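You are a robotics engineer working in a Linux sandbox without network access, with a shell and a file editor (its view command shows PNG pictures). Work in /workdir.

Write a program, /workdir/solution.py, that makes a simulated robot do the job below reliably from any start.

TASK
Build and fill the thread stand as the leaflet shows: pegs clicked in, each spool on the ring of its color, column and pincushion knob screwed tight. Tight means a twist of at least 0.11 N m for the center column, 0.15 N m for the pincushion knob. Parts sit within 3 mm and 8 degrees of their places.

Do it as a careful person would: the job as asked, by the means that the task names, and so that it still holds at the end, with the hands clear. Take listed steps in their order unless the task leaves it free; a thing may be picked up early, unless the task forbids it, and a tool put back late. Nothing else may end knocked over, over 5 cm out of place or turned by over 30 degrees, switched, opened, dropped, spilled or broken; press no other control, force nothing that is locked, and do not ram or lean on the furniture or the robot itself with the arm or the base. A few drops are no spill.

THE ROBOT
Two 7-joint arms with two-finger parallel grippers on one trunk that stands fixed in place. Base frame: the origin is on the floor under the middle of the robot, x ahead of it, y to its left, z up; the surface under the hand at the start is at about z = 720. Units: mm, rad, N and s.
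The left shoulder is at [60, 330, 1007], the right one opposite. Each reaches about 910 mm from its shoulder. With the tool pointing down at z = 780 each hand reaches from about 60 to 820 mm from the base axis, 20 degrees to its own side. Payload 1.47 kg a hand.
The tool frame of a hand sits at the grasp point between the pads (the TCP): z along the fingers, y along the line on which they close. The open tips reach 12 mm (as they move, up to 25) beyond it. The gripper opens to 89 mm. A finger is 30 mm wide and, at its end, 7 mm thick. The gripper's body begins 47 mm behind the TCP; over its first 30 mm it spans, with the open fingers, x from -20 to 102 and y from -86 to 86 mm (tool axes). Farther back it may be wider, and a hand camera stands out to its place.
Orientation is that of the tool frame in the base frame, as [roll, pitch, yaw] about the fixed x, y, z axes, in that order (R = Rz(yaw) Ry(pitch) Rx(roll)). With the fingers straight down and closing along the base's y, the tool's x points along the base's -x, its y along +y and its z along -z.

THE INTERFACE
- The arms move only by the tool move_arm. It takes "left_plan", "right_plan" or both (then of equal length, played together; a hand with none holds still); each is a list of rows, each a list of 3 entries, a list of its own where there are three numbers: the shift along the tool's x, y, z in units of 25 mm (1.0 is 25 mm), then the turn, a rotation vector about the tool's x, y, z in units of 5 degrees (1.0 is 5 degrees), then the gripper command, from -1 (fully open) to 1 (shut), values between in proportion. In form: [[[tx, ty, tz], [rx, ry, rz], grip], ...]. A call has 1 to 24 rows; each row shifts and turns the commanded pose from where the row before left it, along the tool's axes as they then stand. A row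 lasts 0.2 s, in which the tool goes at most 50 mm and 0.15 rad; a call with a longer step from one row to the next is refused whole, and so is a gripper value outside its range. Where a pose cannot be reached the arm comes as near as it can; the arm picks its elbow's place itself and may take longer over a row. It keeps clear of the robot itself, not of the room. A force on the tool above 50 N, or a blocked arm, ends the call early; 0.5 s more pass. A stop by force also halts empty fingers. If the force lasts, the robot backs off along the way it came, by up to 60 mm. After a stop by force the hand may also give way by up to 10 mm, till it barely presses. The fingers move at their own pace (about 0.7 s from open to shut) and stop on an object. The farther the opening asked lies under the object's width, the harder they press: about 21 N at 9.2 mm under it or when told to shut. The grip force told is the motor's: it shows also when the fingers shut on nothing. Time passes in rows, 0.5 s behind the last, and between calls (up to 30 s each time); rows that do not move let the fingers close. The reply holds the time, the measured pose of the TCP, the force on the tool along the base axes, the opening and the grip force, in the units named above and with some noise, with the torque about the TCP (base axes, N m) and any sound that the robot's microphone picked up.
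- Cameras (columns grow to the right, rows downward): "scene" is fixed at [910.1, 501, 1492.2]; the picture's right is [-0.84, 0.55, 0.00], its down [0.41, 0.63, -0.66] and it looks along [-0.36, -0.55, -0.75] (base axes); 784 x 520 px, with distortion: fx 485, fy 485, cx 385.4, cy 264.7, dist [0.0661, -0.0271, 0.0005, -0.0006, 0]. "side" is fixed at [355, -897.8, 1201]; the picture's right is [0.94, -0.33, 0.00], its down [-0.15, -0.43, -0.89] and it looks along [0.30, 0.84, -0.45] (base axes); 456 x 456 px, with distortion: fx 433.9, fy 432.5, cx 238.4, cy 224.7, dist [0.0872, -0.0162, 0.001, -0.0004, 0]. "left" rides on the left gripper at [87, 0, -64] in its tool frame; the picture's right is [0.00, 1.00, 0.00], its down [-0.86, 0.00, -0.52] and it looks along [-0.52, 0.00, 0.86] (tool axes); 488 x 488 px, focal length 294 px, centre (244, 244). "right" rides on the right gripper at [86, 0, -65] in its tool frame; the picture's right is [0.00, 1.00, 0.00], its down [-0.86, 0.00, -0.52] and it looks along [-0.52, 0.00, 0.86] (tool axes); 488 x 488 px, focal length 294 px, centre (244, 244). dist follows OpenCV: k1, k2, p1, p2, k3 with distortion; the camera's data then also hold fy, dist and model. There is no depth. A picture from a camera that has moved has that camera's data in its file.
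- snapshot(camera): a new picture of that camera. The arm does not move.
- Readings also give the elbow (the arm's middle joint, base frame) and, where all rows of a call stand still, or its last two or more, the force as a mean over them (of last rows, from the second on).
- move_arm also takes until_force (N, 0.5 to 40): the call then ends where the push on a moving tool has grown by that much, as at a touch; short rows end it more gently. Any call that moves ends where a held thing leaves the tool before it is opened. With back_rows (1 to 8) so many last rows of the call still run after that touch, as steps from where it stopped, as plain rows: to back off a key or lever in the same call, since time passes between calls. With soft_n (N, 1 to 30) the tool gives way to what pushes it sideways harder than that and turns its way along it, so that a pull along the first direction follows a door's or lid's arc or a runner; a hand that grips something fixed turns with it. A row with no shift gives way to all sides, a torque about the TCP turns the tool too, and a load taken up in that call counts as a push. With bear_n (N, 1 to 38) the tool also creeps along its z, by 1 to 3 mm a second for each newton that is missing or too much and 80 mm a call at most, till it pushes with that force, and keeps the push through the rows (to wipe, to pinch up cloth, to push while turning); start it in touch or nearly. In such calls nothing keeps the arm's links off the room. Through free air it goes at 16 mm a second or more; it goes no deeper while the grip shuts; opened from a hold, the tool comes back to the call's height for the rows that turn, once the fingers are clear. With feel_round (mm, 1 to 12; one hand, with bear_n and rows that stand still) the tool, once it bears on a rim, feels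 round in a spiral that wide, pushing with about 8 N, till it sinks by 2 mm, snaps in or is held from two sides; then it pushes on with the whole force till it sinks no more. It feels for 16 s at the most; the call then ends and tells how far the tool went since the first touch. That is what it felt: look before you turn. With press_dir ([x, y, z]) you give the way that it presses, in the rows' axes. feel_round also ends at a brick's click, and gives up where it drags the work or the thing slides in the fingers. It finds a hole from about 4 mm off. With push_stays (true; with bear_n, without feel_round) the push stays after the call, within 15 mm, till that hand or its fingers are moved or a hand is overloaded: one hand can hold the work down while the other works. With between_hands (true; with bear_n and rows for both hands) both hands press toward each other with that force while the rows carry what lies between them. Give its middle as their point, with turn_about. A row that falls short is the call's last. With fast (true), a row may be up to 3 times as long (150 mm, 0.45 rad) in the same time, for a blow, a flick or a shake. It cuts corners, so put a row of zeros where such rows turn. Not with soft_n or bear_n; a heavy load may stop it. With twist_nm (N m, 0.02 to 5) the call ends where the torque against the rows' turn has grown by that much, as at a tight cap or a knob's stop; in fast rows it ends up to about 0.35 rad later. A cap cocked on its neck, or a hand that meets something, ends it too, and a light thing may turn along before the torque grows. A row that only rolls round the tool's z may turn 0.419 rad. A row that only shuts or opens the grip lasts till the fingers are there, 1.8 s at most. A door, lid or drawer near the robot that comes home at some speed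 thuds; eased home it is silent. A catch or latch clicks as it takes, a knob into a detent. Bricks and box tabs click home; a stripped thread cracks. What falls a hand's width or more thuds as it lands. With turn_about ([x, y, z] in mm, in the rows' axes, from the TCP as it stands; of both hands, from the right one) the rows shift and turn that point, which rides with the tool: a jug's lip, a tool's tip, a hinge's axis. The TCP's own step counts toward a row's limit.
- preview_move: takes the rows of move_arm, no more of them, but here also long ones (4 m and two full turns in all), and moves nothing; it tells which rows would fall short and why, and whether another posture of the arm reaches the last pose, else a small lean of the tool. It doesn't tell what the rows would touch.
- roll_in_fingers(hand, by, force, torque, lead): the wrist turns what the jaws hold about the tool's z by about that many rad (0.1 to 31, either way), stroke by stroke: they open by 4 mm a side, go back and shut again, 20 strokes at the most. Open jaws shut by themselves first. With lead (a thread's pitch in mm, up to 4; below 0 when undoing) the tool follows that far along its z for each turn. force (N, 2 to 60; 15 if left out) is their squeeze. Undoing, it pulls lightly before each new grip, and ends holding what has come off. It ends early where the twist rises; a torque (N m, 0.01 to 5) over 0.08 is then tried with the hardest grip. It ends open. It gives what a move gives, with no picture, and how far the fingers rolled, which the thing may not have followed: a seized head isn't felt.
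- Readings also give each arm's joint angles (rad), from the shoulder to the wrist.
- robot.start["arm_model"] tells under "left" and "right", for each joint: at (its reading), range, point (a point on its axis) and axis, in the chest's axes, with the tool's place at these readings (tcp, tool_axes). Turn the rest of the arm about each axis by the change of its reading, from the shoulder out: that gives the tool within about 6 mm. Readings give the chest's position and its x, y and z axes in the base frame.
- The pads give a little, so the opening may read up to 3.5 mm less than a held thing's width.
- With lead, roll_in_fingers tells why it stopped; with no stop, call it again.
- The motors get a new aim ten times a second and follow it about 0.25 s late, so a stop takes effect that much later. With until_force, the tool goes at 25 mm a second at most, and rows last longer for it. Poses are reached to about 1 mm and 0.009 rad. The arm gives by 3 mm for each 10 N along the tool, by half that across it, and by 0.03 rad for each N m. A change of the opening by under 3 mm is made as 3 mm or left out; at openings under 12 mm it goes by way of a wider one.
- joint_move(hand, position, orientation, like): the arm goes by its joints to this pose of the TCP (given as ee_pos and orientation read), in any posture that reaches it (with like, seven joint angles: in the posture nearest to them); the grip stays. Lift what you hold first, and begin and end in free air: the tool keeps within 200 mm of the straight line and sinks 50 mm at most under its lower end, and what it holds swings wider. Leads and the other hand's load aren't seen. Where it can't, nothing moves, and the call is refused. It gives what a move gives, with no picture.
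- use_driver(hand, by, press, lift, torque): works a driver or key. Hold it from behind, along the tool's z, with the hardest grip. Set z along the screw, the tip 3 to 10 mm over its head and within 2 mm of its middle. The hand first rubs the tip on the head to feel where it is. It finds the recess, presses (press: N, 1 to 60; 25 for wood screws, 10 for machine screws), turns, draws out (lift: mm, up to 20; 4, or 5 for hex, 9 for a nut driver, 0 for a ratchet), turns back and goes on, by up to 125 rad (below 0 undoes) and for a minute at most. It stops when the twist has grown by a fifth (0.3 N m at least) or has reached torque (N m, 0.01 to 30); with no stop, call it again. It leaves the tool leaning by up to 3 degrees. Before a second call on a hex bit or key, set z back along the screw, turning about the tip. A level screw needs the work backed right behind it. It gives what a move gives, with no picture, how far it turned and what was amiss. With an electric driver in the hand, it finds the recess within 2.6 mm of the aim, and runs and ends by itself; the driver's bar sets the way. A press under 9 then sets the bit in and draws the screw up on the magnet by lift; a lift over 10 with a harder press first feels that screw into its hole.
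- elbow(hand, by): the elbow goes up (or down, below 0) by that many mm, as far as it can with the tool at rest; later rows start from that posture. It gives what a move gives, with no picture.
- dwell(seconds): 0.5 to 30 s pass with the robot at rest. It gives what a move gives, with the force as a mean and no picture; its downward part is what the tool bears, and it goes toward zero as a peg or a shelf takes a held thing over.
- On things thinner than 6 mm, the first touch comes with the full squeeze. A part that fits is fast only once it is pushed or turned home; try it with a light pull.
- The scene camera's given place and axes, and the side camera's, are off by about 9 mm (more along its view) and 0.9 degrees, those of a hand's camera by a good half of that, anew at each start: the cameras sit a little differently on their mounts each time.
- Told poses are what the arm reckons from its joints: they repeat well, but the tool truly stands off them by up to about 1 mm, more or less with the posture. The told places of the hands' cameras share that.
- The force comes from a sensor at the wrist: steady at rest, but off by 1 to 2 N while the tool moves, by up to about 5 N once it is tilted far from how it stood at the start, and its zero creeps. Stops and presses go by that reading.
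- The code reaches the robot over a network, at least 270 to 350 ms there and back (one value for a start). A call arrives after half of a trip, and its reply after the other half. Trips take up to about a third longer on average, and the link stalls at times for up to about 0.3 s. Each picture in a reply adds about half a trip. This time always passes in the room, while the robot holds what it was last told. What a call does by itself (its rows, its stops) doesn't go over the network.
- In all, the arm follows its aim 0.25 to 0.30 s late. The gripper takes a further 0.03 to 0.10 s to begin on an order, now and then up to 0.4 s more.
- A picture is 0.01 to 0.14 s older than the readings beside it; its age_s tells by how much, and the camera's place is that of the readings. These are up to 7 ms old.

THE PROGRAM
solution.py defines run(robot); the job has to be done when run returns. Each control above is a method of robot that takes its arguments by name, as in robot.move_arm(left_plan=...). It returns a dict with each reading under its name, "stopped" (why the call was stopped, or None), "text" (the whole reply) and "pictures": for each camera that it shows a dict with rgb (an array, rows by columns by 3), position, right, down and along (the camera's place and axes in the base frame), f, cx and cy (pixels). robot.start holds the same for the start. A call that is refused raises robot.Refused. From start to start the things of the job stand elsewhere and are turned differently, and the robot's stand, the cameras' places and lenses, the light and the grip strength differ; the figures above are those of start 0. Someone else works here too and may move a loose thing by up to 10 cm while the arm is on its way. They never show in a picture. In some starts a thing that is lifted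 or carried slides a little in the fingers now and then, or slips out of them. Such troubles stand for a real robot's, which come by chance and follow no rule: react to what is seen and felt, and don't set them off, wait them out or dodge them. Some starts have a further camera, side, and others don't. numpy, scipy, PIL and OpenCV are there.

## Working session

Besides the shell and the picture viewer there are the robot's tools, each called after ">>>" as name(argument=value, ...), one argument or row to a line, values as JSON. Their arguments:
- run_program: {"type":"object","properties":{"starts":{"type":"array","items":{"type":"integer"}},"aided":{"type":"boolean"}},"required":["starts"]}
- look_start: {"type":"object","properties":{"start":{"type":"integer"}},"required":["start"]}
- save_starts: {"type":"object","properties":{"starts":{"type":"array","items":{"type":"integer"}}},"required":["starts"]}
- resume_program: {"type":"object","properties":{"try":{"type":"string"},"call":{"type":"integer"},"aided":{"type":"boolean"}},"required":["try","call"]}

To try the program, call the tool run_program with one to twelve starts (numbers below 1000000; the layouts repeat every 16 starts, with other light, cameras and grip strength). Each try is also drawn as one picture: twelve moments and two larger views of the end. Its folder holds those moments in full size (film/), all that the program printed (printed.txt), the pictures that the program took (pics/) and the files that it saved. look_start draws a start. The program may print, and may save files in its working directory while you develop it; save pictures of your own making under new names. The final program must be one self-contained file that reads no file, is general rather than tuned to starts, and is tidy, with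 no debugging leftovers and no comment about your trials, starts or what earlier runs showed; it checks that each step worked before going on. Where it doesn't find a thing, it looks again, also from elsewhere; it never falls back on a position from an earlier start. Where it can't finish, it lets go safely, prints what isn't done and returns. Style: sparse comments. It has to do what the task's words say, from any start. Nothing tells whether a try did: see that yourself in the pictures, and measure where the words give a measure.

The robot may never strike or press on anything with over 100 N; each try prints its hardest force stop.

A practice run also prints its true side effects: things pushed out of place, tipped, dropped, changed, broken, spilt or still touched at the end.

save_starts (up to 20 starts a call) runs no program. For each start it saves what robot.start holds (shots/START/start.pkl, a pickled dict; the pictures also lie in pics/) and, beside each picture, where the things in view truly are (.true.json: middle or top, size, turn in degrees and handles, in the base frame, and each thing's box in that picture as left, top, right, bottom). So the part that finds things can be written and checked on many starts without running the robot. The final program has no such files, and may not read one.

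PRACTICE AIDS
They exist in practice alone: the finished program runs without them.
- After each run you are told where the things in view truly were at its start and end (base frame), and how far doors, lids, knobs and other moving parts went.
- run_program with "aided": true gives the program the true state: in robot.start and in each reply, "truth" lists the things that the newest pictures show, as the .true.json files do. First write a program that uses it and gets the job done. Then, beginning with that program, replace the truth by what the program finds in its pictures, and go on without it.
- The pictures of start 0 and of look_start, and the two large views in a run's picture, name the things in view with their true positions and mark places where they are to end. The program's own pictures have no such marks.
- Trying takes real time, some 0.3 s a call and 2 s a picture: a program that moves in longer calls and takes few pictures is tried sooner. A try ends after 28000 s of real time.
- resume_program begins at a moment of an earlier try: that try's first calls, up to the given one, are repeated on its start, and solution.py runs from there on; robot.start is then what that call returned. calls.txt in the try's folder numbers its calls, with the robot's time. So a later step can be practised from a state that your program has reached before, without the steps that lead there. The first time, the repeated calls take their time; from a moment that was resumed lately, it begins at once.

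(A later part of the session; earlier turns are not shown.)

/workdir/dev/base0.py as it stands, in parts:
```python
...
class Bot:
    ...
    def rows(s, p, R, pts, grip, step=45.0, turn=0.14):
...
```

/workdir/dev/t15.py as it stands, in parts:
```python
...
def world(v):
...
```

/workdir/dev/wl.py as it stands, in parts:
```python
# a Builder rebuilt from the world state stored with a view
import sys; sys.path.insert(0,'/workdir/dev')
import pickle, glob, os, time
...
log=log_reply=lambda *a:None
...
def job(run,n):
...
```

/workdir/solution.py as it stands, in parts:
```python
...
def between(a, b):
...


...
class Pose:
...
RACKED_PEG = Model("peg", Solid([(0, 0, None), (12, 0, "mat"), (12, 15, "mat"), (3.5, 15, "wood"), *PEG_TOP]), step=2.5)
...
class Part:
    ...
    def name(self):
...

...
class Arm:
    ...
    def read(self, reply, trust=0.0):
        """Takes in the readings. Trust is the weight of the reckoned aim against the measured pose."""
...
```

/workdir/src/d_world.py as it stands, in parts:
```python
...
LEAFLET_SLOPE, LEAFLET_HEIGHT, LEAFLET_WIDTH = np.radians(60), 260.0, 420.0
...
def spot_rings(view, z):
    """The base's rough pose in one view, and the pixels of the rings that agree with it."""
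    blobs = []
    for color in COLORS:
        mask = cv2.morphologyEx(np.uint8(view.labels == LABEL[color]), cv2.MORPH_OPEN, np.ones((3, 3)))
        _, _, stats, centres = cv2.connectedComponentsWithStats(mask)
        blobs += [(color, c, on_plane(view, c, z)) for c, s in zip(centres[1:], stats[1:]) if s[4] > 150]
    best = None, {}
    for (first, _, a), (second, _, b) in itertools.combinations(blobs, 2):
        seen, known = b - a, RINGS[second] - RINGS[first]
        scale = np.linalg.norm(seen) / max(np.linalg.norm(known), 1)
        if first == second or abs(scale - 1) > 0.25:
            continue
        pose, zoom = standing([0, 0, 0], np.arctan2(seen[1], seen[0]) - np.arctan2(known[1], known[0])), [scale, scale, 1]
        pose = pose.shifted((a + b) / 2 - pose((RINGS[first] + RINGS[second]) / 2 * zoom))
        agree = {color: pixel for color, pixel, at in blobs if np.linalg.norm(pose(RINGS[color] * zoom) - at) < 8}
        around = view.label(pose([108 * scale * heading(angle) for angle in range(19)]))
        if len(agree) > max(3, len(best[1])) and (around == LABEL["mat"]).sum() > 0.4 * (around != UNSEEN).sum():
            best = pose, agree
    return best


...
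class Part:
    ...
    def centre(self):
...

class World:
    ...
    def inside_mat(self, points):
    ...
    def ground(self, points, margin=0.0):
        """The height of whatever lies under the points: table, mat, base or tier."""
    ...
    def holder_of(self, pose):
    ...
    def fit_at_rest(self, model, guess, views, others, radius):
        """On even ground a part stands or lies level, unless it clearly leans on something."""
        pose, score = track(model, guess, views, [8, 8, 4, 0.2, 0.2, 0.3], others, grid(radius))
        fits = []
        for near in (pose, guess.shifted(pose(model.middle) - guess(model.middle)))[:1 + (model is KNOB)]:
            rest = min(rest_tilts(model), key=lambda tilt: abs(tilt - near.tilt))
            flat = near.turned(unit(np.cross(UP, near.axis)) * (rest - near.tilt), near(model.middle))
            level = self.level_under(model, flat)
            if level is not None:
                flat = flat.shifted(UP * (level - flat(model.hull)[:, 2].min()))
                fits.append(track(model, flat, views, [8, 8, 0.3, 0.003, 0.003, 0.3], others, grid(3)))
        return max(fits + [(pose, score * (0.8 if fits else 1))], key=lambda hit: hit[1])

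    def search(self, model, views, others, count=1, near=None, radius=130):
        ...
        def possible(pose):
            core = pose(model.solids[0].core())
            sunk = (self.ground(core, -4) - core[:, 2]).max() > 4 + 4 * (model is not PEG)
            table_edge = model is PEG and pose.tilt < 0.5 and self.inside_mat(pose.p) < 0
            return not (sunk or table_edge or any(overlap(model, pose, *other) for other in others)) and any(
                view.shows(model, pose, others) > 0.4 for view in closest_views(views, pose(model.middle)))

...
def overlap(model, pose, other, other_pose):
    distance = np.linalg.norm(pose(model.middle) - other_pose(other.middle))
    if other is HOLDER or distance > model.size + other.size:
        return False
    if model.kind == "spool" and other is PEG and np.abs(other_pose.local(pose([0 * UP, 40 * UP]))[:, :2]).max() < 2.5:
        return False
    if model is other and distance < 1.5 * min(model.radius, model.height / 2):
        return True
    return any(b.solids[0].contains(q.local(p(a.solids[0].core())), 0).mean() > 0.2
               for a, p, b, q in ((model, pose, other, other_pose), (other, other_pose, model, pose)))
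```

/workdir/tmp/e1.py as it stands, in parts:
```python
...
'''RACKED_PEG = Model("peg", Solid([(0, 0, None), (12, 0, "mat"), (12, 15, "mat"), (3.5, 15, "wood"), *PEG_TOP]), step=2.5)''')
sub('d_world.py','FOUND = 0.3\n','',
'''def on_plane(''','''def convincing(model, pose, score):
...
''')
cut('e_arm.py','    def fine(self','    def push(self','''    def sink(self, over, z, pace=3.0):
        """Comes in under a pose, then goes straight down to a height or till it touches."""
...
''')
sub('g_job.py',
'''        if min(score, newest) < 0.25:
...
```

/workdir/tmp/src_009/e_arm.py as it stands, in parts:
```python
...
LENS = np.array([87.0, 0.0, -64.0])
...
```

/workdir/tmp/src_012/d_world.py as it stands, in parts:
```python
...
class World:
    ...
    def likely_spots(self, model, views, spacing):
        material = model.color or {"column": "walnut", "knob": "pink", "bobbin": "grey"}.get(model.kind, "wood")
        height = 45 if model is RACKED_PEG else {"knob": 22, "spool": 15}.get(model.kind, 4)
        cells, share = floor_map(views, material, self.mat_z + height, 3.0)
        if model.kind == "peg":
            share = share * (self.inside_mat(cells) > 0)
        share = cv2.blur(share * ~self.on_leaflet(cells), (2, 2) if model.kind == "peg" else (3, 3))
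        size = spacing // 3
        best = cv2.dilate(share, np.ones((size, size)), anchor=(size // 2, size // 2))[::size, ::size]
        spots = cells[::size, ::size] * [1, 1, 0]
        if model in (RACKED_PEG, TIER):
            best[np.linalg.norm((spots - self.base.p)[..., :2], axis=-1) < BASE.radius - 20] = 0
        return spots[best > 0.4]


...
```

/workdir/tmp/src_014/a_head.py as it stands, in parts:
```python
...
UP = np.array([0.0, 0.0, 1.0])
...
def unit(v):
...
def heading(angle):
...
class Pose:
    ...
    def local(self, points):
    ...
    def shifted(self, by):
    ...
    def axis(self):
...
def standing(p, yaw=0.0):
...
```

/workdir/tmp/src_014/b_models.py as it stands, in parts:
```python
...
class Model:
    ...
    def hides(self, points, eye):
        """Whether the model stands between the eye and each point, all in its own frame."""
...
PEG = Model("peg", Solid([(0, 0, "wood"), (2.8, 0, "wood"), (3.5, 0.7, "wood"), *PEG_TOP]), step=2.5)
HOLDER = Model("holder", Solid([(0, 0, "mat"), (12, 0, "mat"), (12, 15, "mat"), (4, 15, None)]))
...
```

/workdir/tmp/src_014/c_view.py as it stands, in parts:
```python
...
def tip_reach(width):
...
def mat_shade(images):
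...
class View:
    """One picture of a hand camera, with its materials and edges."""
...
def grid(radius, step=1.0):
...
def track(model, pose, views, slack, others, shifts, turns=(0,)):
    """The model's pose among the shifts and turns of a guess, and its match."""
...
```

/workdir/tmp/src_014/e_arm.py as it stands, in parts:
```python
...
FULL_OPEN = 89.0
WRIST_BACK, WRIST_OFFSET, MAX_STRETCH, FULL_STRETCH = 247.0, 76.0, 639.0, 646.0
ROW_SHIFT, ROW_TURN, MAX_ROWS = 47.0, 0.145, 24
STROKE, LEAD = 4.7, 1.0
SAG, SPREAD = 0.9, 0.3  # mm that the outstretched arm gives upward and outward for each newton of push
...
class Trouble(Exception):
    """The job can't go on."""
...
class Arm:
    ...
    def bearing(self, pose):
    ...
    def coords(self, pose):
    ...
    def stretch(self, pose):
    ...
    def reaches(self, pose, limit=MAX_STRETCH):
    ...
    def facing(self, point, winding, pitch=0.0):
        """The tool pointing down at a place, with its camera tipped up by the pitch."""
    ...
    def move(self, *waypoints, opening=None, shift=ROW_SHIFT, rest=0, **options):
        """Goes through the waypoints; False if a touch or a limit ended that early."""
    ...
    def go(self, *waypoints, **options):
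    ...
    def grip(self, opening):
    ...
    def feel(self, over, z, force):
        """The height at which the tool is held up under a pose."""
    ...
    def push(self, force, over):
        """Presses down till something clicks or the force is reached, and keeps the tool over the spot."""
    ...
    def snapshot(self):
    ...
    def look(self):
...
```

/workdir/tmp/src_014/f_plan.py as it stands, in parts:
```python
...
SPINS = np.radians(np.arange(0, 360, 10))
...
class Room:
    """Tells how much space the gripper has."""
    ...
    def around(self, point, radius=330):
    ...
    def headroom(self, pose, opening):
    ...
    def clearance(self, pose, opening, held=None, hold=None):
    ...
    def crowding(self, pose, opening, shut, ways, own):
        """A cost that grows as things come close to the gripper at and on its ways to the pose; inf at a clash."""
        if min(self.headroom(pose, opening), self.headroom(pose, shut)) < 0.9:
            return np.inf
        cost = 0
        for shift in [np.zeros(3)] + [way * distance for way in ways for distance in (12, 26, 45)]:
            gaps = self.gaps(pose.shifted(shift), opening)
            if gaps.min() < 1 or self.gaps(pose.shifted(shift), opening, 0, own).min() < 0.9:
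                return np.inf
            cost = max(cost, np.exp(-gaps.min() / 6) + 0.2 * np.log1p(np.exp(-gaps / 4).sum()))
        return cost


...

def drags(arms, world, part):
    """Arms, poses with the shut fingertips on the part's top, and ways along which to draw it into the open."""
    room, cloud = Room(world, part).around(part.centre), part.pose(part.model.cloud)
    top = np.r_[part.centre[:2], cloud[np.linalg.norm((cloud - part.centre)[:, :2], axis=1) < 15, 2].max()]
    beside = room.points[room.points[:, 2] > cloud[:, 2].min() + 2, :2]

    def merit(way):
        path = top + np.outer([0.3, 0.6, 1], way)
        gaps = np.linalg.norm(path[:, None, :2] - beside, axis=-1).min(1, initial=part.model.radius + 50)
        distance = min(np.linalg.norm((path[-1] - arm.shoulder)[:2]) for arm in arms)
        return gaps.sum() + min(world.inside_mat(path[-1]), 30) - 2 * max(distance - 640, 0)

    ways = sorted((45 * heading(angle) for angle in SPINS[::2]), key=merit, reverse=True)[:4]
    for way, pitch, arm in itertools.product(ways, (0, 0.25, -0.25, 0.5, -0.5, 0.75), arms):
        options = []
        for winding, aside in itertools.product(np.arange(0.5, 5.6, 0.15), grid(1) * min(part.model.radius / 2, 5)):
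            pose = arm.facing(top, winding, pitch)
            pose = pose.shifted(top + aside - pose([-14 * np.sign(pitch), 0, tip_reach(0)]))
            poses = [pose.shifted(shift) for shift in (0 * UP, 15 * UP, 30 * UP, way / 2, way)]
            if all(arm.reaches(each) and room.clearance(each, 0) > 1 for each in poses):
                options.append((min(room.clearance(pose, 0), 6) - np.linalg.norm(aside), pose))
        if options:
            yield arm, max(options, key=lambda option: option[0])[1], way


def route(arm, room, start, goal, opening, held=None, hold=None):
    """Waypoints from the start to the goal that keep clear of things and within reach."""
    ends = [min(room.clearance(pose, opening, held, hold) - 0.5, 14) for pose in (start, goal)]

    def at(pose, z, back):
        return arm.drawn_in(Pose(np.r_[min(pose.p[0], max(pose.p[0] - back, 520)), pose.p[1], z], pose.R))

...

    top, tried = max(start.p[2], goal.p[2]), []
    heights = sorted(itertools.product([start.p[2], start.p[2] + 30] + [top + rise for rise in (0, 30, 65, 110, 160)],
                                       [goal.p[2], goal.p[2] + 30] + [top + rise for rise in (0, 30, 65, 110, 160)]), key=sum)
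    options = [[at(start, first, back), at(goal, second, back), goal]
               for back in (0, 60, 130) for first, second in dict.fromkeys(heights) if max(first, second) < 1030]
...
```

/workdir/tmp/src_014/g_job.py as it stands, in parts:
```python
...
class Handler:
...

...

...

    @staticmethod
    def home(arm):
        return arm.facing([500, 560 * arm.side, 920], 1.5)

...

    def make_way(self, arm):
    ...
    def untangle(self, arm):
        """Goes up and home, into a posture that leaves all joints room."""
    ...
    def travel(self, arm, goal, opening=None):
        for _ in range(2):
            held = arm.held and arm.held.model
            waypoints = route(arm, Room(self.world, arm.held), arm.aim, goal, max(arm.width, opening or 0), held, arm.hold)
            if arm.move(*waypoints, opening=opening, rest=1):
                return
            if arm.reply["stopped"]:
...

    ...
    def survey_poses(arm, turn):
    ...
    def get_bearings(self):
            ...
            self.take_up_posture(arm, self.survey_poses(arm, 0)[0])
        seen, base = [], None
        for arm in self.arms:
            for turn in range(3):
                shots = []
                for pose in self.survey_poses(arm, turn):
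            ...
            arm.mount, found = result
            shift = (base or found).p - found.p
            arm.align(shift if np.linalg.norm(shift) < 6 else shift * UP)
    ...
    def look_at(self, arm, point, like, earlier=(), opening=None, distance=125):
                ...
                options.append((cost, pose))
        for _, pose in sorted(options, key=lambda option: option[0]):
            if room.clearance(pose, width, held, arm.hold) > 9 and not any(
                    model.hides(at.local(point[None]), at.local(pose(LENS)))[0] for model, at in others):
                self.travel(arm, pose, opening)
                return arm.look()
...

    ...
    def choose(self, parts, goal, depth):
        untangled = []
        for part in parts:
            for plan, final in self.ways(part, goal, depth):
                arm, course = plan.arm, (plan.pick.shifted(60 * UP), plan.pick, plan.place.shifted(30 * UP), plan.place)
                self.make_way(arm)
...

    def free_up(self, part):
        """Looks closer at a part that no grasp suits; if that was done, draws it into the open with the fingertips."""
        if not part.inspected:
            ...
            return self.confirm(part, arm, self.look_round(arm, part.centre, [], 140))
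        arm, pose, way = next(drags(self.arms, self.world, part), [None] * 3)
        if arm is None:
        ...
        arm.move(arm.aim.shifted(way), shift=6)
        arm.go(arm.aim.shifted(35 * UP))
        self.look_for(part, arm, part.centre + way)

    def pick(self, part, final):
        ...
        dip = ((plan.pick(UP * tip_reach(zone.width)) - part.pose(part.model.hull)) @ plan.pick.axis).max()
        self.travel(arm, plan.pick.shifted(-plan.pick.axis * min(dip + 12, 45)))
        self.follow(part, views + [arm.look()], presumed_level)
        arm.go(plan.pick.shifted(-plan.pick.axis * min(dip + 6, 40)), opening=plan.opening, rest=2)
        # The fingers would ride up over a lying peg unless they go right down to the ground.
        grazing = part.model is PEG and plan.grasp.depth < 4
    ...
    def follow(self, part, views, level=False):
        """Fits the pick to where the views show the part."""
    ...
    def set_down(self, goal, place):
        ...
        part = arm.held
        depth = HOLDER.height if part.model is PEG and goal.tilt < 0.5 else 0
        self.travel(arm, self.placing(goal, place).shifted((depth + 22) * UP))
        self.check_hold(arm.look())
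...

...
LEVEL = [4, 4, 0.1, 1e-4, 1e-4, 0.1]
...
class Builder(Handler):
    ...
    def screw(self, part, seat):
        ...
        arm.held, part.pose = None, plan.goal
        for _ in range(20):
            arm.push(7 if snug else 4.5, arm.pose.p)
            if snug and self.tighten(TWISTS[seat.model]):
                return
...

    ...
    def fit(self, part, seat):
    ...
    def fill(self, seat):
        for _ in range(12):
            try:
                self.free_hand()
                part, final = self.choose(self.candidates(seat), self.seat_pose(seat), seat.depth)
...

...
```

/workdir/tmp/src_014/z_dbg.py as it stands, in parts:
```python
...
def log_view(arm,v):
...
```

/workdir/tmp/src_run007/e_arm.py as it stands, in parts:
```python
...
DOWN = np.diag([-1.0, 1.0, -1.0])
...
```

```bash
cd /workdir; python3 - <<'E'
import sys; sys.path.insert(0,'/workdir/dev'); from ed import *
sub('d_world.py',
'''            table_edge = model is PEG and pose.tilt < 0.5 and self.inside_mat(pose.p) < 0
''','''            table_edge = model is PEG and self.inside_mat(pose(PEG.middle)) < -65 * (pose.tilt > 0.5)
''',
'''    if other is HOLDER or distance > model.size + other.size:
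''','''    if distance > model.size + other.size or other is HOLDER and model.kind == "peg" and abs(pose.axis[2]) > 0.9:
''',
'''            if level is not None:
                flat = flat.shifted(UP * (level - flat(model.hull)[:, 2].min()))
                fits.append(track(model, flat, views, [8, 8, 0.3, 0.003, 0.003, 0.3], others, grid(3)))
''','''            if level is not None:
                flat = flat.shifted(UP * (level - flat(model.hull)[:, 2].min()))
                fits.append(track(model, flat, views, [8, 8, 0.3, 0.003, 0.003, 0.3], others, grid(3)))
        fits = [fit for fit in fits if not any(overlap(model, fit[0], HOLDER, holder) for holder in self.holders)]
''',
'''        pose, zoom = standing([0, 0, 0], np.arctan2(seen[1], seen[0]) - np.arctan2(known[1], known[0])), [scale, scale, 1]
''','''        zoom = [scale, scale, 1]
        pose = standing([0, 0, 0], np.arctan2(seen[1], seen[0]) - np.arctan2(known[1], known[0]))
''')
sub('f_plan.py',
'''        if min(self.headroom(pose, opening), self.headroom(pose, shut)) < 0.9:
''','''        if min(self.headroom(pose, opening), self.clearance(pose, shut)) < 0.9:
''')
cut('f_plan.py','def drags(','def route(','''def nudges(arms, world, part):
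    """Arms, poses of the shut fingers behind the part or else on top of it, and ways to move it into the open."""
    room, cloud = Room(world, part).around(part.centre), part.pose(part.model.cloud)
    bottom = cloud[:, 2].min()
    top = cloud[np.linalg.norm((cloud - part.centre)[:, :2], axis=1) < 15, 2].max()
    beside = room.around(part.centre, 130).points
    beside = beside[beside[:, 2] > bottom + 2, :2]

    def merit(way):
        path = cloud[::1 + len(cloud) // 30, :2] + np.outer([0.3, 0.6, 1], way[:2])[:, None]
        gaps = np.linalg.norm(path[:, :, None] - beside, axis=-1).min((1, 2), initial=40)
        distance = min(np.linalg.norm((part.centre + way - arm.shoulder)[:2]) for arm in arms)
        return gaps.sum() + min(world.inside_mat(part.centre + way), 30) - 2 * max(distance - 640, 0)

    ways = sorted((45 * heading(angle) for angle in SPINS[::2]), key=merit, reverse=True)[:4]
    for on_top, way, pitch, arm in itertools.product((False, True), ways, (0, 0.25, -0.25, 0.5, -0.5, 0.75), arms):
        across, options = np.cross(UP, unit(way)), []
        for winding, aside in itertools.product(np.arange(0.5, 5.6, 0.15), (0,) if on_top else (0, -0.3, 0.3)):
            tip = np.r_[part.centre[:2], top if on_top else bottom + 2.5] + aside * np.ptp(cloud @ across) * across
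            pose = arm.facing(tip, winding, pitch)
            pose = pose.shifted(tip - pose([-15 * np.sign(pitch), 0, tip_reach(0)]))
            while not on_top and room.gaps(pose, 0, 0, cloud).min() < 3:
                pose = pose.shifted(-3 * unit(way))
            poses = [pose.shifted(shift) for shift in (0 * UP, 15 * UP, 30 * UP, way / 2, way)]
            if all(arm.reaches(each) and room.clearance(each, 0) > 1.5 for each in poses):
                options.append((min(room.gaps(pose, 0).min(), 6) - 10 * abs(aside), pose))
        if options:
            yield arm, max(options, key=lambda option: option[0])[1], way, on_top


''')
sub('g_job.py',
'''            if arm.move(*waypoints, opening=opening, rest=1):
''','''            if arm.move(*waypoints, opening=opening, shift=CARRY_SHIFT if held else ROW_SHIFT, rest=1):
''',
'''        for _, pose in sorted(options, key=lambda option: option[0]):
            if room.clearance(pose, width, held, arm.hold) > 9 and not any(
                    model.hides(at.local(point[None]), at.local(pose(LENS)))[0] for model, at in others):
''','''        for in_the_way, (_, pose) in itertools.product((others, []), sorted(options, key=lambda option: option[0])):
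            if room.clearance(pose, width, held, arm.hold) > 9 and not any(
                    model.hides(at.local(point[None]), at.local(pose(LENS)))[0] for model, at in in_the_way):
''',
'''        for part in parts:
            for plan, final in self.ways(part, goal, depth):
''','''        for part in parts:
            for plan, final in self.ways(part, goal, depth) if len(part.misses) < 3 else ():
''',
'''        self.travel(arm, plan.pick.shifted(-plan.pick.axis * min(dip + 12, 45)))
        self.follow(part, views + [arm.look()], presumed_level)
        arm.go(plan.pick.shifted(-plan.pick.axis * min(dip + 6, 40)), opening=plan.opening, rest=2)
''','''        back, room = -plan.pick.axis * min(dip + 6, 40), Room(self.world, part)
        # The fingers stay as far out of the picture as the neighbours allow.
        wide = max(itertools.takewhile(lambda opening: room.clearance(plan.pick.shifted(back), opening) > 5,
                                       np.linspace(plan.opening, arm.opening, 6)), default=plan.opening)
        if wide < arm.opening:
            log("narrow", round(wide))  # dbg
            arm.grip(wide)
        self.travel(arm, plan.pick.shifted(back - 6 * plan.pick.axis))
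        self.follow(part, views + [arm.look()], presumed_level)
        arm.go(plan.pick.shifted(back), opening=plan.opening, rest=3)
''',
'''        depth = HOLDER.height if part.model is PEG and goal.tilt < 0.5 else 0
''','''        depth = HOLDER.height if self.world.holder_of(goal) else 0
''',
'''        for _ in range(12):
            try:
''','''        for _ in range(20):
            try:
''')
cut('g_job.py','''        arm, pose, way = next(drags(''','''        arm.go(arm.aim.shifted(35 * UP))''','''        arm, pose, way, on_top = next(nudges(self.arms, self.world, part), [None] * 4)
        if arm is None:
            raise Trouble(f"there is no way to take the {part.name}")
        log("nudge", part.name, arm.name, "on top" * on_top, arm.coords(pose).round(1), way.round())  # dbg
        part.misses = ()
        self.make_way(arm)
        self.travel(arm, pose.shifted(30 * UP), 0)
        arm.feel(pose.shifted(12 * UP), pose.p[2] - 6 * on_top, 0)
        if on_top:
            arm.push(4, pose.p)
        arm.move(arm.aim.shifted(way), shift=4, until_force=8)
''')
sub('g_job.py','''if that was done, draws it into the open with the fingertips.''','''if that was done, nudges it into the open.''')
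sub('e_arm.py','ROW_SHIFT, ROW_TURN, MAX_ROWS = 47.0, 0.145, 24','ROW_SHIFT, CARRY_SHIFT, ROW_TURN, MAX_ROWS = 47.0, 32.0, 0.145, 24')
cut('g_job.py','''        seen, base = [], None
''','''            shift = (base or found).p - found.p''','''        seen, base = [], None
        for arm in self.arms:
            views, (arm.mount, found) = self.first_look(arm)
''')
sub('g_job.py','''    @staticmethod
    def calibrate(arm, views):
''','''    def first_look(self, arm):
        """Views of the arm's side of the table, and the camera's calibration."""
        for turn in range(4):
            with suppress(Setback):
                shots = []
                for pose in self.survey_poses(arm, turn):
                    arm.go(pose, opening=FULL_OPEN, rest=1)
                    shots.append(arm.snapshot())
                arm.white = mat_shade([picture["rgb"] for picture, _ in shots])
                views = [View(*shot, arm.mount, arm.white) for shot in shots if arm.white is not None]
                for view in views: log_view(arm, view)  # dbg
                result = self.calibrate(arm, views)
                if result:
                    return views, result
            self.untangle(arm)
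        raise Trouble("the base isn't to be seen")

    @staticmethod
    def calibrate(arm, views):
''')
E
sed -n '/def get_bearings/,/def first_look/p' src/g_job.py
cat > dev/t23.py <<'E'
from wl import *
for run,n,at in (('014:102',93,(565,132)),('014:102',115,(569,132)),('014:103',75,(806,133)),('014:100',91,(698,-124)),('014:105',95,(612,-153)),('014:100',99,(705,-132))):
    j=job(run,n); w=j.world; d=lambda p:np.linalg.norm(p.centre[:2]-at) if p.pose else 1e3
    part=min(w.parts,key=d)
    if d(part)>15: j=job(run,n-1); w=j.world; part=min(w.parts,key=d)
    t=time.time(); r=next(nudges(j.arms,w,part),None)
    print(run,part.name,part.centre.round(),part.pose.axis.round(2),r and (r[0].name,r[0].coords(r[1]).round(1),r[2].round(),r[3]),round(time.time()-t))
j=job('012:40',105); w=j.world; part=[p for p in w.parts if p.pose is None][0]
for at in ([645-70,85+5,742],[645+35,85+62,742],[645-25,85-20,813.8],[645-92,85-20,726]):
    part.pose=standing(at); part.pose.p[2]=w.ground(part.pose.p); t=time.time(); r=next(nudges(j.arms,w,part),None)
    print(at,r and (r[0].name,r[0].coords(r[1]).round(1),r[2].round(),r[3]),round(time.time()-t))
E
cd dev; python3 t23.py
```

```text
    def get_bearings(self):
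        """Calibrates both hands on the base and maps the table."""
        for arm in self.arms:
            self.take_up_posture(arm, self.survey_poses(arm, 0)[0])
        seen, base = [], None
        for arm in self.arms:
            views, (arm.mount, found) = self.first_look(arm)
            shift = (base or found).p - found.p
            arm.align(shift if np.linalg.norm(shift) < 6 else shift * UP)
            base = found.shifted(arm.lens_offset)
            log("mount", arm.mount.round(4), found.p.round(2), found.yaw, arm.lens_offset.round(2), arm.offset.round(2))  # dbg
            for view in views:
                view.told = view.told.shifted(arm.lens_offset)
                view.correct(arm.mount)
            seen += views
            arm.go(self.home(arm))
        world = self.world = World(base, seen)
        world.holders = [pose for pose, _ in world.search(RACKED_PEG, seen, world.things(), 6)]
        world.parts = [Part(PEG, pose) for pose in world.holders + [None] * (6 - len(world.holders))]
        world.parts += [Part(model) for model in [*SPOOLS.values(), KNOB, COLUMN, TIER] + [BOBBIN] * 4]
        self.find_missing(seen)

    def first_look(self, arm):
014:102 peg [565. 132. 729.] [ 0.16  0.99 -0.  ] ('right', array([582.3, 123.1, 756.1,  -2.9,   0.1,  -0.2]), array([34., 29.,  0.]), False) 1
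014:102 peg [569. 132. 729.] [ 0.17  0.99 -0.  ] ('right', array([584.6, 127.4, 755.8,  -3.2,  -0. ,  -0.2]), array([23., 39.,  0.]), False) 1
014:103 peg [805. 133. 729.] [-0.02  1.   -0.  ] ('left', array([820.3, 126.5, 756.5,   2.2,  -0.4,  -0.3]), array([-42.,  15.,   0.]), False) 1
014:100 peg [ 700. -117.  745.] [ 0.92  0.39 -0.  ] ('right', array([737.2, -95. , 772.8,  -4.5,   0.5,   0.1]), array([-34., -29.,   0.]), False) 2
014:105 peg [ 612. -153.  738.] [0.64 0.73 0.25] ('right', array([ 593.7, -137.3,  753.9,   -3.9,    0. ,   -0. ]), array([ 34., -29.,   0.]), False) 0
014:100 peg [ 706. -132.  745.] [ 0.92  0.39 -0.  ] ('right', array([ 747.7, -108.1,  771.4,   -1.6,    0.2,    0. ]), array([-42., -15.,   0.]), False) 1
[575, 90, 742] ('left', array([566.6,  89.5, 780.9,   0.1,  -0. ,   0.2]), array([-45.,   0.,   0.]), True) 14
[680, 147, 742] ('left', array([682.6, 152.3, 781.5,   1.1,  -0.7,   0.3]), array([ 8., 44.,  0.]), True) 11
[620, 65, 813.8] None 12
[553, 65, 726] ('right', array([544.6,  64.8, 764.9,   0. ,  -0. ,   0.2]), array([-42., -15.,   0.]), True) 12
```

```bash
cd /workdir; python3 - <<'E'
import sys; sys.path.insert(0,'/workdir/dev'); from ed import *
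cut('f_plan.py','''        distance = min(np.linalg.norm((part.centre + way''','''def route(''','''        end = part.centre + way
        beyond = min(np.linalg.norm((end - arm.shoulder)[:2]) for arm in arms) - 690
        return gaps.sum() + min(world.inside_mat(end), 30) - 2 * max(beyond, 0) - world.ground(end)

    def behind(pose, way):
        poses = [pose.shifted(-back * unit(way)) for back in range(int(part.model.size) + 35, -10, -3)]
        return next((a for a, b in zip(poses, poses[1:]) if room.gaps(b, 0, 0, cloud).min() < 2), None)

    ways = sorted((45 * heading(angle) for angle in SPINS[::2]), key=merit, reverse=True)[:4]
    for on_top, way, pitch, arm in itertools.product((False, True), ways, (0, 0.25, -0.25, 0.5, -0.5, 0.75), arms):
        across, options = np.cross(UP, unit(way)), []
        asides = grid(1) * 4 if on_top else np.outer([0, -0.3, 0.3], across) * np.ptp(cloud @ across)
        for winding, aside in itertools.product(np.arange(0.5, 5.6, 0.2), asides):
            tip = np.r_[part.centre[:2], top if on_top else bottom + 2.5] + aside
            pose = arm.facing(tip, winding, pitch)
            pose = pose.shifted(tip - pose([-15 * np.sign(pitch), 0, tip_reach(0)]))
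            pose = pose if on_top else behind(pose, way)
            if pose and all(arm.reaches(each) and room.clearance(each, 0) > 1.5
                            for each in map(pose.shifted, (0 * UP, 15 * UP, 30 * UP, way / 2, way))):
                options.append((min(room.gaps(pose, 0).min(), 6) - np.linalg.norm(aside) / 4, pose))
        if options:
            yield arm, max(options, key=lambda option: option[0])[1], way, on_top


''')
E
cd dev; python3 t23.py; cat t22.py; timeout 500 python3 t22.py 2>&1 | tail -30
```

```text
014:102 peg [565. 132. 729.] [ 0.16  0.99 -0.  ] ('right', array([577.2, 130.3, 760.6,  -3.4,  -0.1,  -0.2]), array([34., 29.,  0.]), True) 9
014:102 peg [569. 132. 729.] [ 0.17  0.99 -0.  ] ('left', array([572.8, 132.3, 757.3,   4.5,   0. ,  -0. ]), array([23., 39.,  0.]), True) 7
014:103 peg [805. 133. 729.] [-0.02  1.   -0.  ] ('left', array([819.4, 126.9, 756.5,   2.2,  -0.4,  -0.3]), array([-42.,  15.,   0.]), False) 1
014:100 peg [ 700. -117.  745.] [ 0.92  0.39 -0.  ] ('right', array([ 682.6, -121.3,  772.2,   -1.2,    0.7,    0.3]), array([  8., -44.,   0.]), False) 6
014:105 peg [ 612. -153.  738.] [0.64 0.73 0.25] ('right', array([ 594.5, -137.9,  753.9,   -0.8,    0. ,   -0. ]), array([ 34., -29.,   0.]), False) 0
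014:100 peg [ 706. -132.  745.] [ 0.92  0.39 -0.  ] ('right', array([ 717.1, -109.9,  771.4,   -1.2,    0.2,    0.1]), array([ 23., -39.,   0.]), False) 1
[575, 90, 742] ('right', array([562.6,  90.1, 780.9,  -0. ,   0. ,   0.2]), array([-45.,   0.,   0.]), True) 10
[680, 147, 742] ('left', array([680. , 151. , 777.9,   4.6,   0. ,  -0. ]), array([23., 39.,  0.]), True) 8
[620, 65, 813.8] ('right', array([617.6,  77.1, 852.7,  -1.3,   0.2,   0.1]), array([-42.,  15.,   0.]), True) 9
[553, 65, 726] ('right', array([544.6,  65.2, 764.9,  -0. ,   0. ,   0.2]), array([-42., -15.,   0.]), True) 9
# plans for dropped pegs
from wl import *
import wl, pegcases
sel=sys.argv[1:]
for run,ns,old in pegcases.cases():
    if sel and not any(s in f'{run}:{ns[0]}' for s in sel): continue
    j=job(run,ns[0]); w=j.world; V=[view(run,n) for n in ns]
    near=np.mean([on_plane(v,v.project(v.tool([60,0,135])),w.mat_z+10) for v in V],0)
    fn='/workdir/tmp/peg_%s_%d.pkl'%(run.replace(':','_'),ns[0])
    if not os.path.exists(fn): pickle.dump([(p.p,p.R,s) for p,s in w.search(PEG,V,w.things(),2,near)],open(fn,'wb'))
    r=pickle.load(open(fn,'rb'))
    if not r: continue
    part=[p for p in w.parts if p.model is PEG and p.pose is None][-1]; part.pose=Pose(*r[0][:2]); t=time.time()
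    seat=next(s for s in j.seats if s.model is PEG and not s.part)
    out=[brief(p)+('c' if p.grasp.zone.corner else '')+('F' if f else 'L' if p.goal.tilt>0.5 else 'S') for p,f in itertools.islice(j.ways(part,j.seat_pose(seat),12),2)]
    print(run,ns[0],part.centre.round(),round(np.degrees(part.pose.tilt)),len(r),out,round(time.time()-t),flush=True)
013:49 40 [616. -22. 744.] 90 1 ['r p62 w7 d1.8 o13 t28/61cS', 'r p70 w7 d1.8 o13 t20/69cS'] 6
013:49 52 [ 571. -123.  728.] 90 1 ['r p-90 w7 d2.2 o21 t0/0L', 'l p-90 w7 d2.2 o21 t0/0L'] 37
013:49 93 [ 594. -139.  728.] 90 1 ['l p-90 w7 d2.2 o21 t0/0L', 'l p-90 w7 d1.8 o21 t0/0cL'] 35
013:54 35 [568.  32. 728.] 90 1 ['l p78 w7 d1.8 o21 t12/77cS', 'r p78 w7 d1.8 o21 t12/77cS'] 6
013:54 53 [ 613. -168.  738.] 73 1 ['r p85 w7 d1.1 o13 t15/84S', 'r p85 w7 d1.0 o21 t15/84cS'] 6
013:54 116 [501. -22. 728.] 90 2 ['l p70 w7 d1.8 o13 t19/69cS', 'l p78 w7 d1.8 o21 t11/78cS'] 5
013:55 37 [704.  65. 745.] 90 1 ['r p70 w7 d1.8 o16 t20/69cS'] 34
013:55 53 [646. -84. 729.] 90 1 ['r p78 w7 d1.8 o21 t12/77cS', 'r p-90 w7 d2.2 o13 t0/0L'] 35
013:56 59 [ 580. -162.  729.] 90 1 ['r p62 w7 d1.8 o13 t27/61cS', 'r p70 w7 d1.8 o13 t19/70cS'] 4
013:56 69 [587.  14. 743.] 62 1 ['r p78 w7 d1.8 o21 t16/77cS', 'l p78 w7 d1.8 o21 t16/77cS'] 9
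013:57 43 [611.  36. 774.] 0 1 ['l p0 w7 d9.0 o21 t0/0F', 'l p5 w7 d9.0 o21 t4/4F'] 4
013:57 85 [545.  92. 728.] 90 2 ['l p78 w7 d1.8 o21 t11/78cS', 'l p70 w7 d1.8 o13 t19/69cS'] 5
013:57 130 [ 545. -143.  728.] 90 1 ['l p-45 w7 d1.8 o21 t45/45cS', 'r p-45 w7 d1.8 o21 t45/44cS'] 5
013:58 36 [622.  14. 774.] 0 1 ['l p0 w7 d9.0 o21 t0/0F', 'l p5 w7 d9.0 o21 t4/4F'] 3
013:58 54 [577. 180. 729.] 90 1 ['l p78 w7 d1.8 o16 t11/77cS', 'l p90 w7 d2.2 o21 t0/0L'] 42
013:58 91 [ 587. -129.  758.] 0 1 ['r p0 w7 d9.0 o21 t0/0F', 'l p0 w7 d9.0 o21 t0/0F'] 1
013:60 43 [680.   7. 744.] 90 1 ['l p90 w7 d1.8 o21 t0/0cL'] 45
013:62 35 [588.   6. 742.] 115 1 ['r p-28 w7 d1.8 o16 t42/27cS', 'r p-36 w7 d1.8 o16 t36/35cS'] 4
013:62 47 [527.  20. 729.] 90 1 ['l p78 w7 d1.8 o21 t12/78cS', 'r p-90 w7 d1.1 o21 t0/0L'] 43
013:62 120 [ 620. -150.  758.] 0 1 ['r p0 w7 d9.0 o21 t0/0F', 'r p5 w7 d9.0 o21 t5/5F'] 1
013:62 128 [ 579. -149.  737.] 75 1 ['l p-45 w7 d1.8 o21 t45/44cS', 'r p62 w7 d1.8 o21 t30/61cS'] 9
013:66 42 [577. 101. 739.] 108 1 ['l p28 w7 d1.8 o21 t43/28cS', 'l p-28 w7 d1.8 o21 t43/28cS'] 4
013:66 56 [673.  43. 729.] 90 1 ['r p78 w7 d1.8 o16 t12/77cS', 'r p90 w7 d1.1 o21 t0/0L'] 38
```

```bash
cd /workdir; sed -i 's/key=merit, reverse=True)\[:4\]/key=merit, reverse=True)[:7]/' src/f_plan.py; python3 dev/build.py final; awk 'length>120{print FILENAME":"FNR": "length": "$0}' solution.py; python3 - <<'E'
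import ast,re,collections
s=open('/workdir/solution.py').read(); t=ast.parse(s)
names=collections.Counter(re.findall(r'[A-Za-z_]\w*',s))
for n in ast.walk(t):
    if isinstance(n,(ast.FunctionDef,ast.ClassDef)) and names[n.name]<2 and not n.name.startswith('__'): print('unused def',n.name)
    if isinstance(n,ast.Name) and isinstance(n.ctx,ast.Store) and names[n.id]<2: print('unused',n.id,n.lineno)
for f in ast.walk(t):
    if isinstance(f,ast.FunctionDef):
        st={n.id for n in ast.walk(f) if isinstance(n,ast.Name) and isinstance(n.ctx,ast.Store)}|{a.arg for a in f.args.args}
        ld={n.id for n in ast.walk(f) if isinstance(n,ast.Name) and isinstance(n.ctx,ast.Load)}
        if st-ld-{'_','self'}: print(f.name,st-ld)
E
cp tmp/src_014/z_dbg.py /tmp/z; cd dev; python3 t23.py 2>&1 | head -2
```

```text
2026 lines
solution.py:429: 122:                 rows.append(np.c_[slopes, np.cross(points - centre, slopes), offsets, weights * 150 / (len(points) + 30)])
solution.py:599: 124:             steps = cv2.blur(steps / np.maximum(counts, 1), (int(LEAFLET_WIDTH / 6) + 1, 3), borderType=cv2.BORDER_CONSTANT)
solution.py:762: 122:         cells[..., 2] = self.ground(cells) + (45 if model is RACKED_PEG else {"knob": 22, "spool": 15}.get(model.kind, 4))
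solution.py:797: 122:         points = axis + np.array([-6, -1.5, 0, 1.5, 6])[:, None, None] * unit(np.cross(column.axis, view.camera.p - axis))
solution.py:1024: 121:             self.move(self.aim.shifted(self.load * (SAG * UP + 0.7 * SPREAD * heading(self.bearing(self.pose)))), rest=1)
solution.py:1209: 124:     poses = [part.pose] + [part.pose @ Pose(UP * part.model.height, DOWN)] * (part.model.kind in ("spool", "peg", "bobbin"))
solution.py:1236: 127:                     cost += max(arm.stretch(pick) - 560, 0) / 300 + 5 * max(between(place.axis, -UP) - 0.8, 0) * (model is PEG)
solution.py:1315: 126:                                        [goal.p[2], goal.p[2] + 30] + [top + rise for rise in (0, 30, 65, 110, 160)]), key=sum)
solution.py:1377: 123:             waypoints = route(arm, Room(self.world, arm.held), arm.aim, goal, max(arm.width, opening or 0), held, arm.hold)
solution.py:1776: 123:                 wider = track(model, pose, views, LEVEL, others, grid(radius, 1 + radius / 60), np.arange(-0.5, 0.5, 0.04))
unused def run
014:102 peg [565. 132. 729.] [ 0.16  0.99 -0.  ] ('right', array([573.7, 175. , 756.1,  -3.4,  -0.1,  -0.2]), array([  8., -44.,   0.]), False) 11
014:102 peg [569. 132. 729.] [ 0.17  0.99 -0.  ] ('right', array([577.6, 175.2, 755.8,  -3.4,  -0.1,  -0.2]), array([  8., -44.,   0.]), False) 8
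```

```bash
cd /workdir; python3 - <<'E'
import sys; sys.path.insert(0,'/workdir/dev'); from ed import *
sub('c_view.py','''                rows.append(np.c_[slopes, np.cross(points - centre, slopes), offsets, weights * 150 / (len(points) + 30)])
''','''                weights = weights * 150 / (len(points) + 30)
                rows.append(np.c_[slopes, np.cross(points - centre, slopes), offsets, weights])
''')
sub('d_world.py','''            steps = cv2.blur(steps / np.maximum(counts, 1), (int(LEAFLET_WIDTH / 6) + 1, 3), borderType=cv2.BORDER_CONSTANT)
''','''            window = int(LEAFLET_WIDTH / 6) + 1, 3
            steps = cv2.blur(steps / np.maximum(counts, 1), window, borderType=cv2.BORDER_CONSTANT)
''',
'''        cells[..., 2] = self.ground(cells) + (45 if model is RACKED_PEG else {"knob": 22, "spool": 15}.get(model.kind, 4))
''','''        height = 45 if model is RACKED_PEG else {"knob": 22, "spool": 15}.get(model.kind, 4)
        cells[..., 2] = self.ground(cells) + height
''',
'''        points = axis + np.array([-6, -1.5, 0, 1.5, 6])[:, None, None] * unit(np.cross(column.axis, view.camera.p - axis))
''','''        across = unit(np.cross(column.axis, view.camera.p - axis))
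        points = axis + np.array([-6, -1.5, 0, 1.5, 6])[:, None, None] * across
''')
sub('e_arm.py','''            self.move(self.aim.shifted(self.load * (SAG * UP + 0.7 * SPREAD * heading(self.bearing(self.pose)))), rest=1)
''','''            outward = 0.7 * SPREAD * heading(self.bearing(self.pose))
            self.move(self.aim.shifted(self.load * (SAG * UP + outward)), rest=1)
''')
sub('f_plan.py','''    poses = [part.pose] + [part.pose @ Pose(UP * part.model.height, DOWN)] * (part.model.kind in ("spool", "peg", "bobbin"))
''','''    poses = [part.pose]
    if part.model.kind in ("spool", "peg", "bobbin"):
        poses.append(part.pose @ Pose(UP * part.model.height, DOWN))
''',
'''                    cost += max(arm.stretch(pick) - 560, 0) / 300 + 5 * max(between(place.axis, -UP) - 0.8, 0) * (model is PEG)
''','''                    cost += max(arm.stretch(pick) - 560, 0) / 300
                    cost += 5 * max(between(place.axis, -UP) - 0.8, 0) * (model is PEG)
''',
'''    heights = sorted(itertools.product([start.p[2], start.p[2] + 30] + [top + rise for rise in (0, 30, 65, 110, 160)],
                                       [goal.p[2], goal.p[2] + 30] + [top + rise for rise in (0, 30, 65, 110, 160)]), key=sum)
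''','''    levels = [[end.p[2], end.p[2] + 30, *(top + rise for rise in (0, 30, 65, 110, 160))] for end in (start, goal)]
    heights = sorted(itertools.product(*levels), key=sum)
''')
sub('g_job.py','''            held = arm.held and arm.held.model
            waypoints = route(arm, Room(self.world, arm.held), arm.aim, goal, max(arm.width, opening or 0), held, arm.hold)
''','''            held, width = arm.held and arm.held.model, max(arm.width, opening or 0)
            waypoints = route(arm, Room(self.world, arm.held), arm.aim, goal, width, held, arm.hold)
''',
'''                wider = track(model, pose, views, LEVEL, others, grid(radius, 1 + radius / 60), np.arange(-0.5, 0.5, 0.04))
''','''                shifts, turns = grid(radius, 1 + radius / 60), np.arange(-0.5, 0.5, 0.04)
                wider = track(model, pose, views, LEVEL, others, shifts, turns)
''')
E
python3 dev/build.py final;  awk 'length>120' solution.py | wc -l; cd dev; timeout 300 python3 t18.py 36 2>&1 | tail -4; cd ..; python3 dev/build.py; cp -r src tmp/src_015
```

```text
2035 lines
0
36 19 47s 0 0 0 1 1 0 3 1 0 1 0 0 0 1 4 3 3 0 0
   false pegs [] 28
   false pegs [([470.0, -311.0, 719.0], 89, 0.5)] 24
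2113 lines
```

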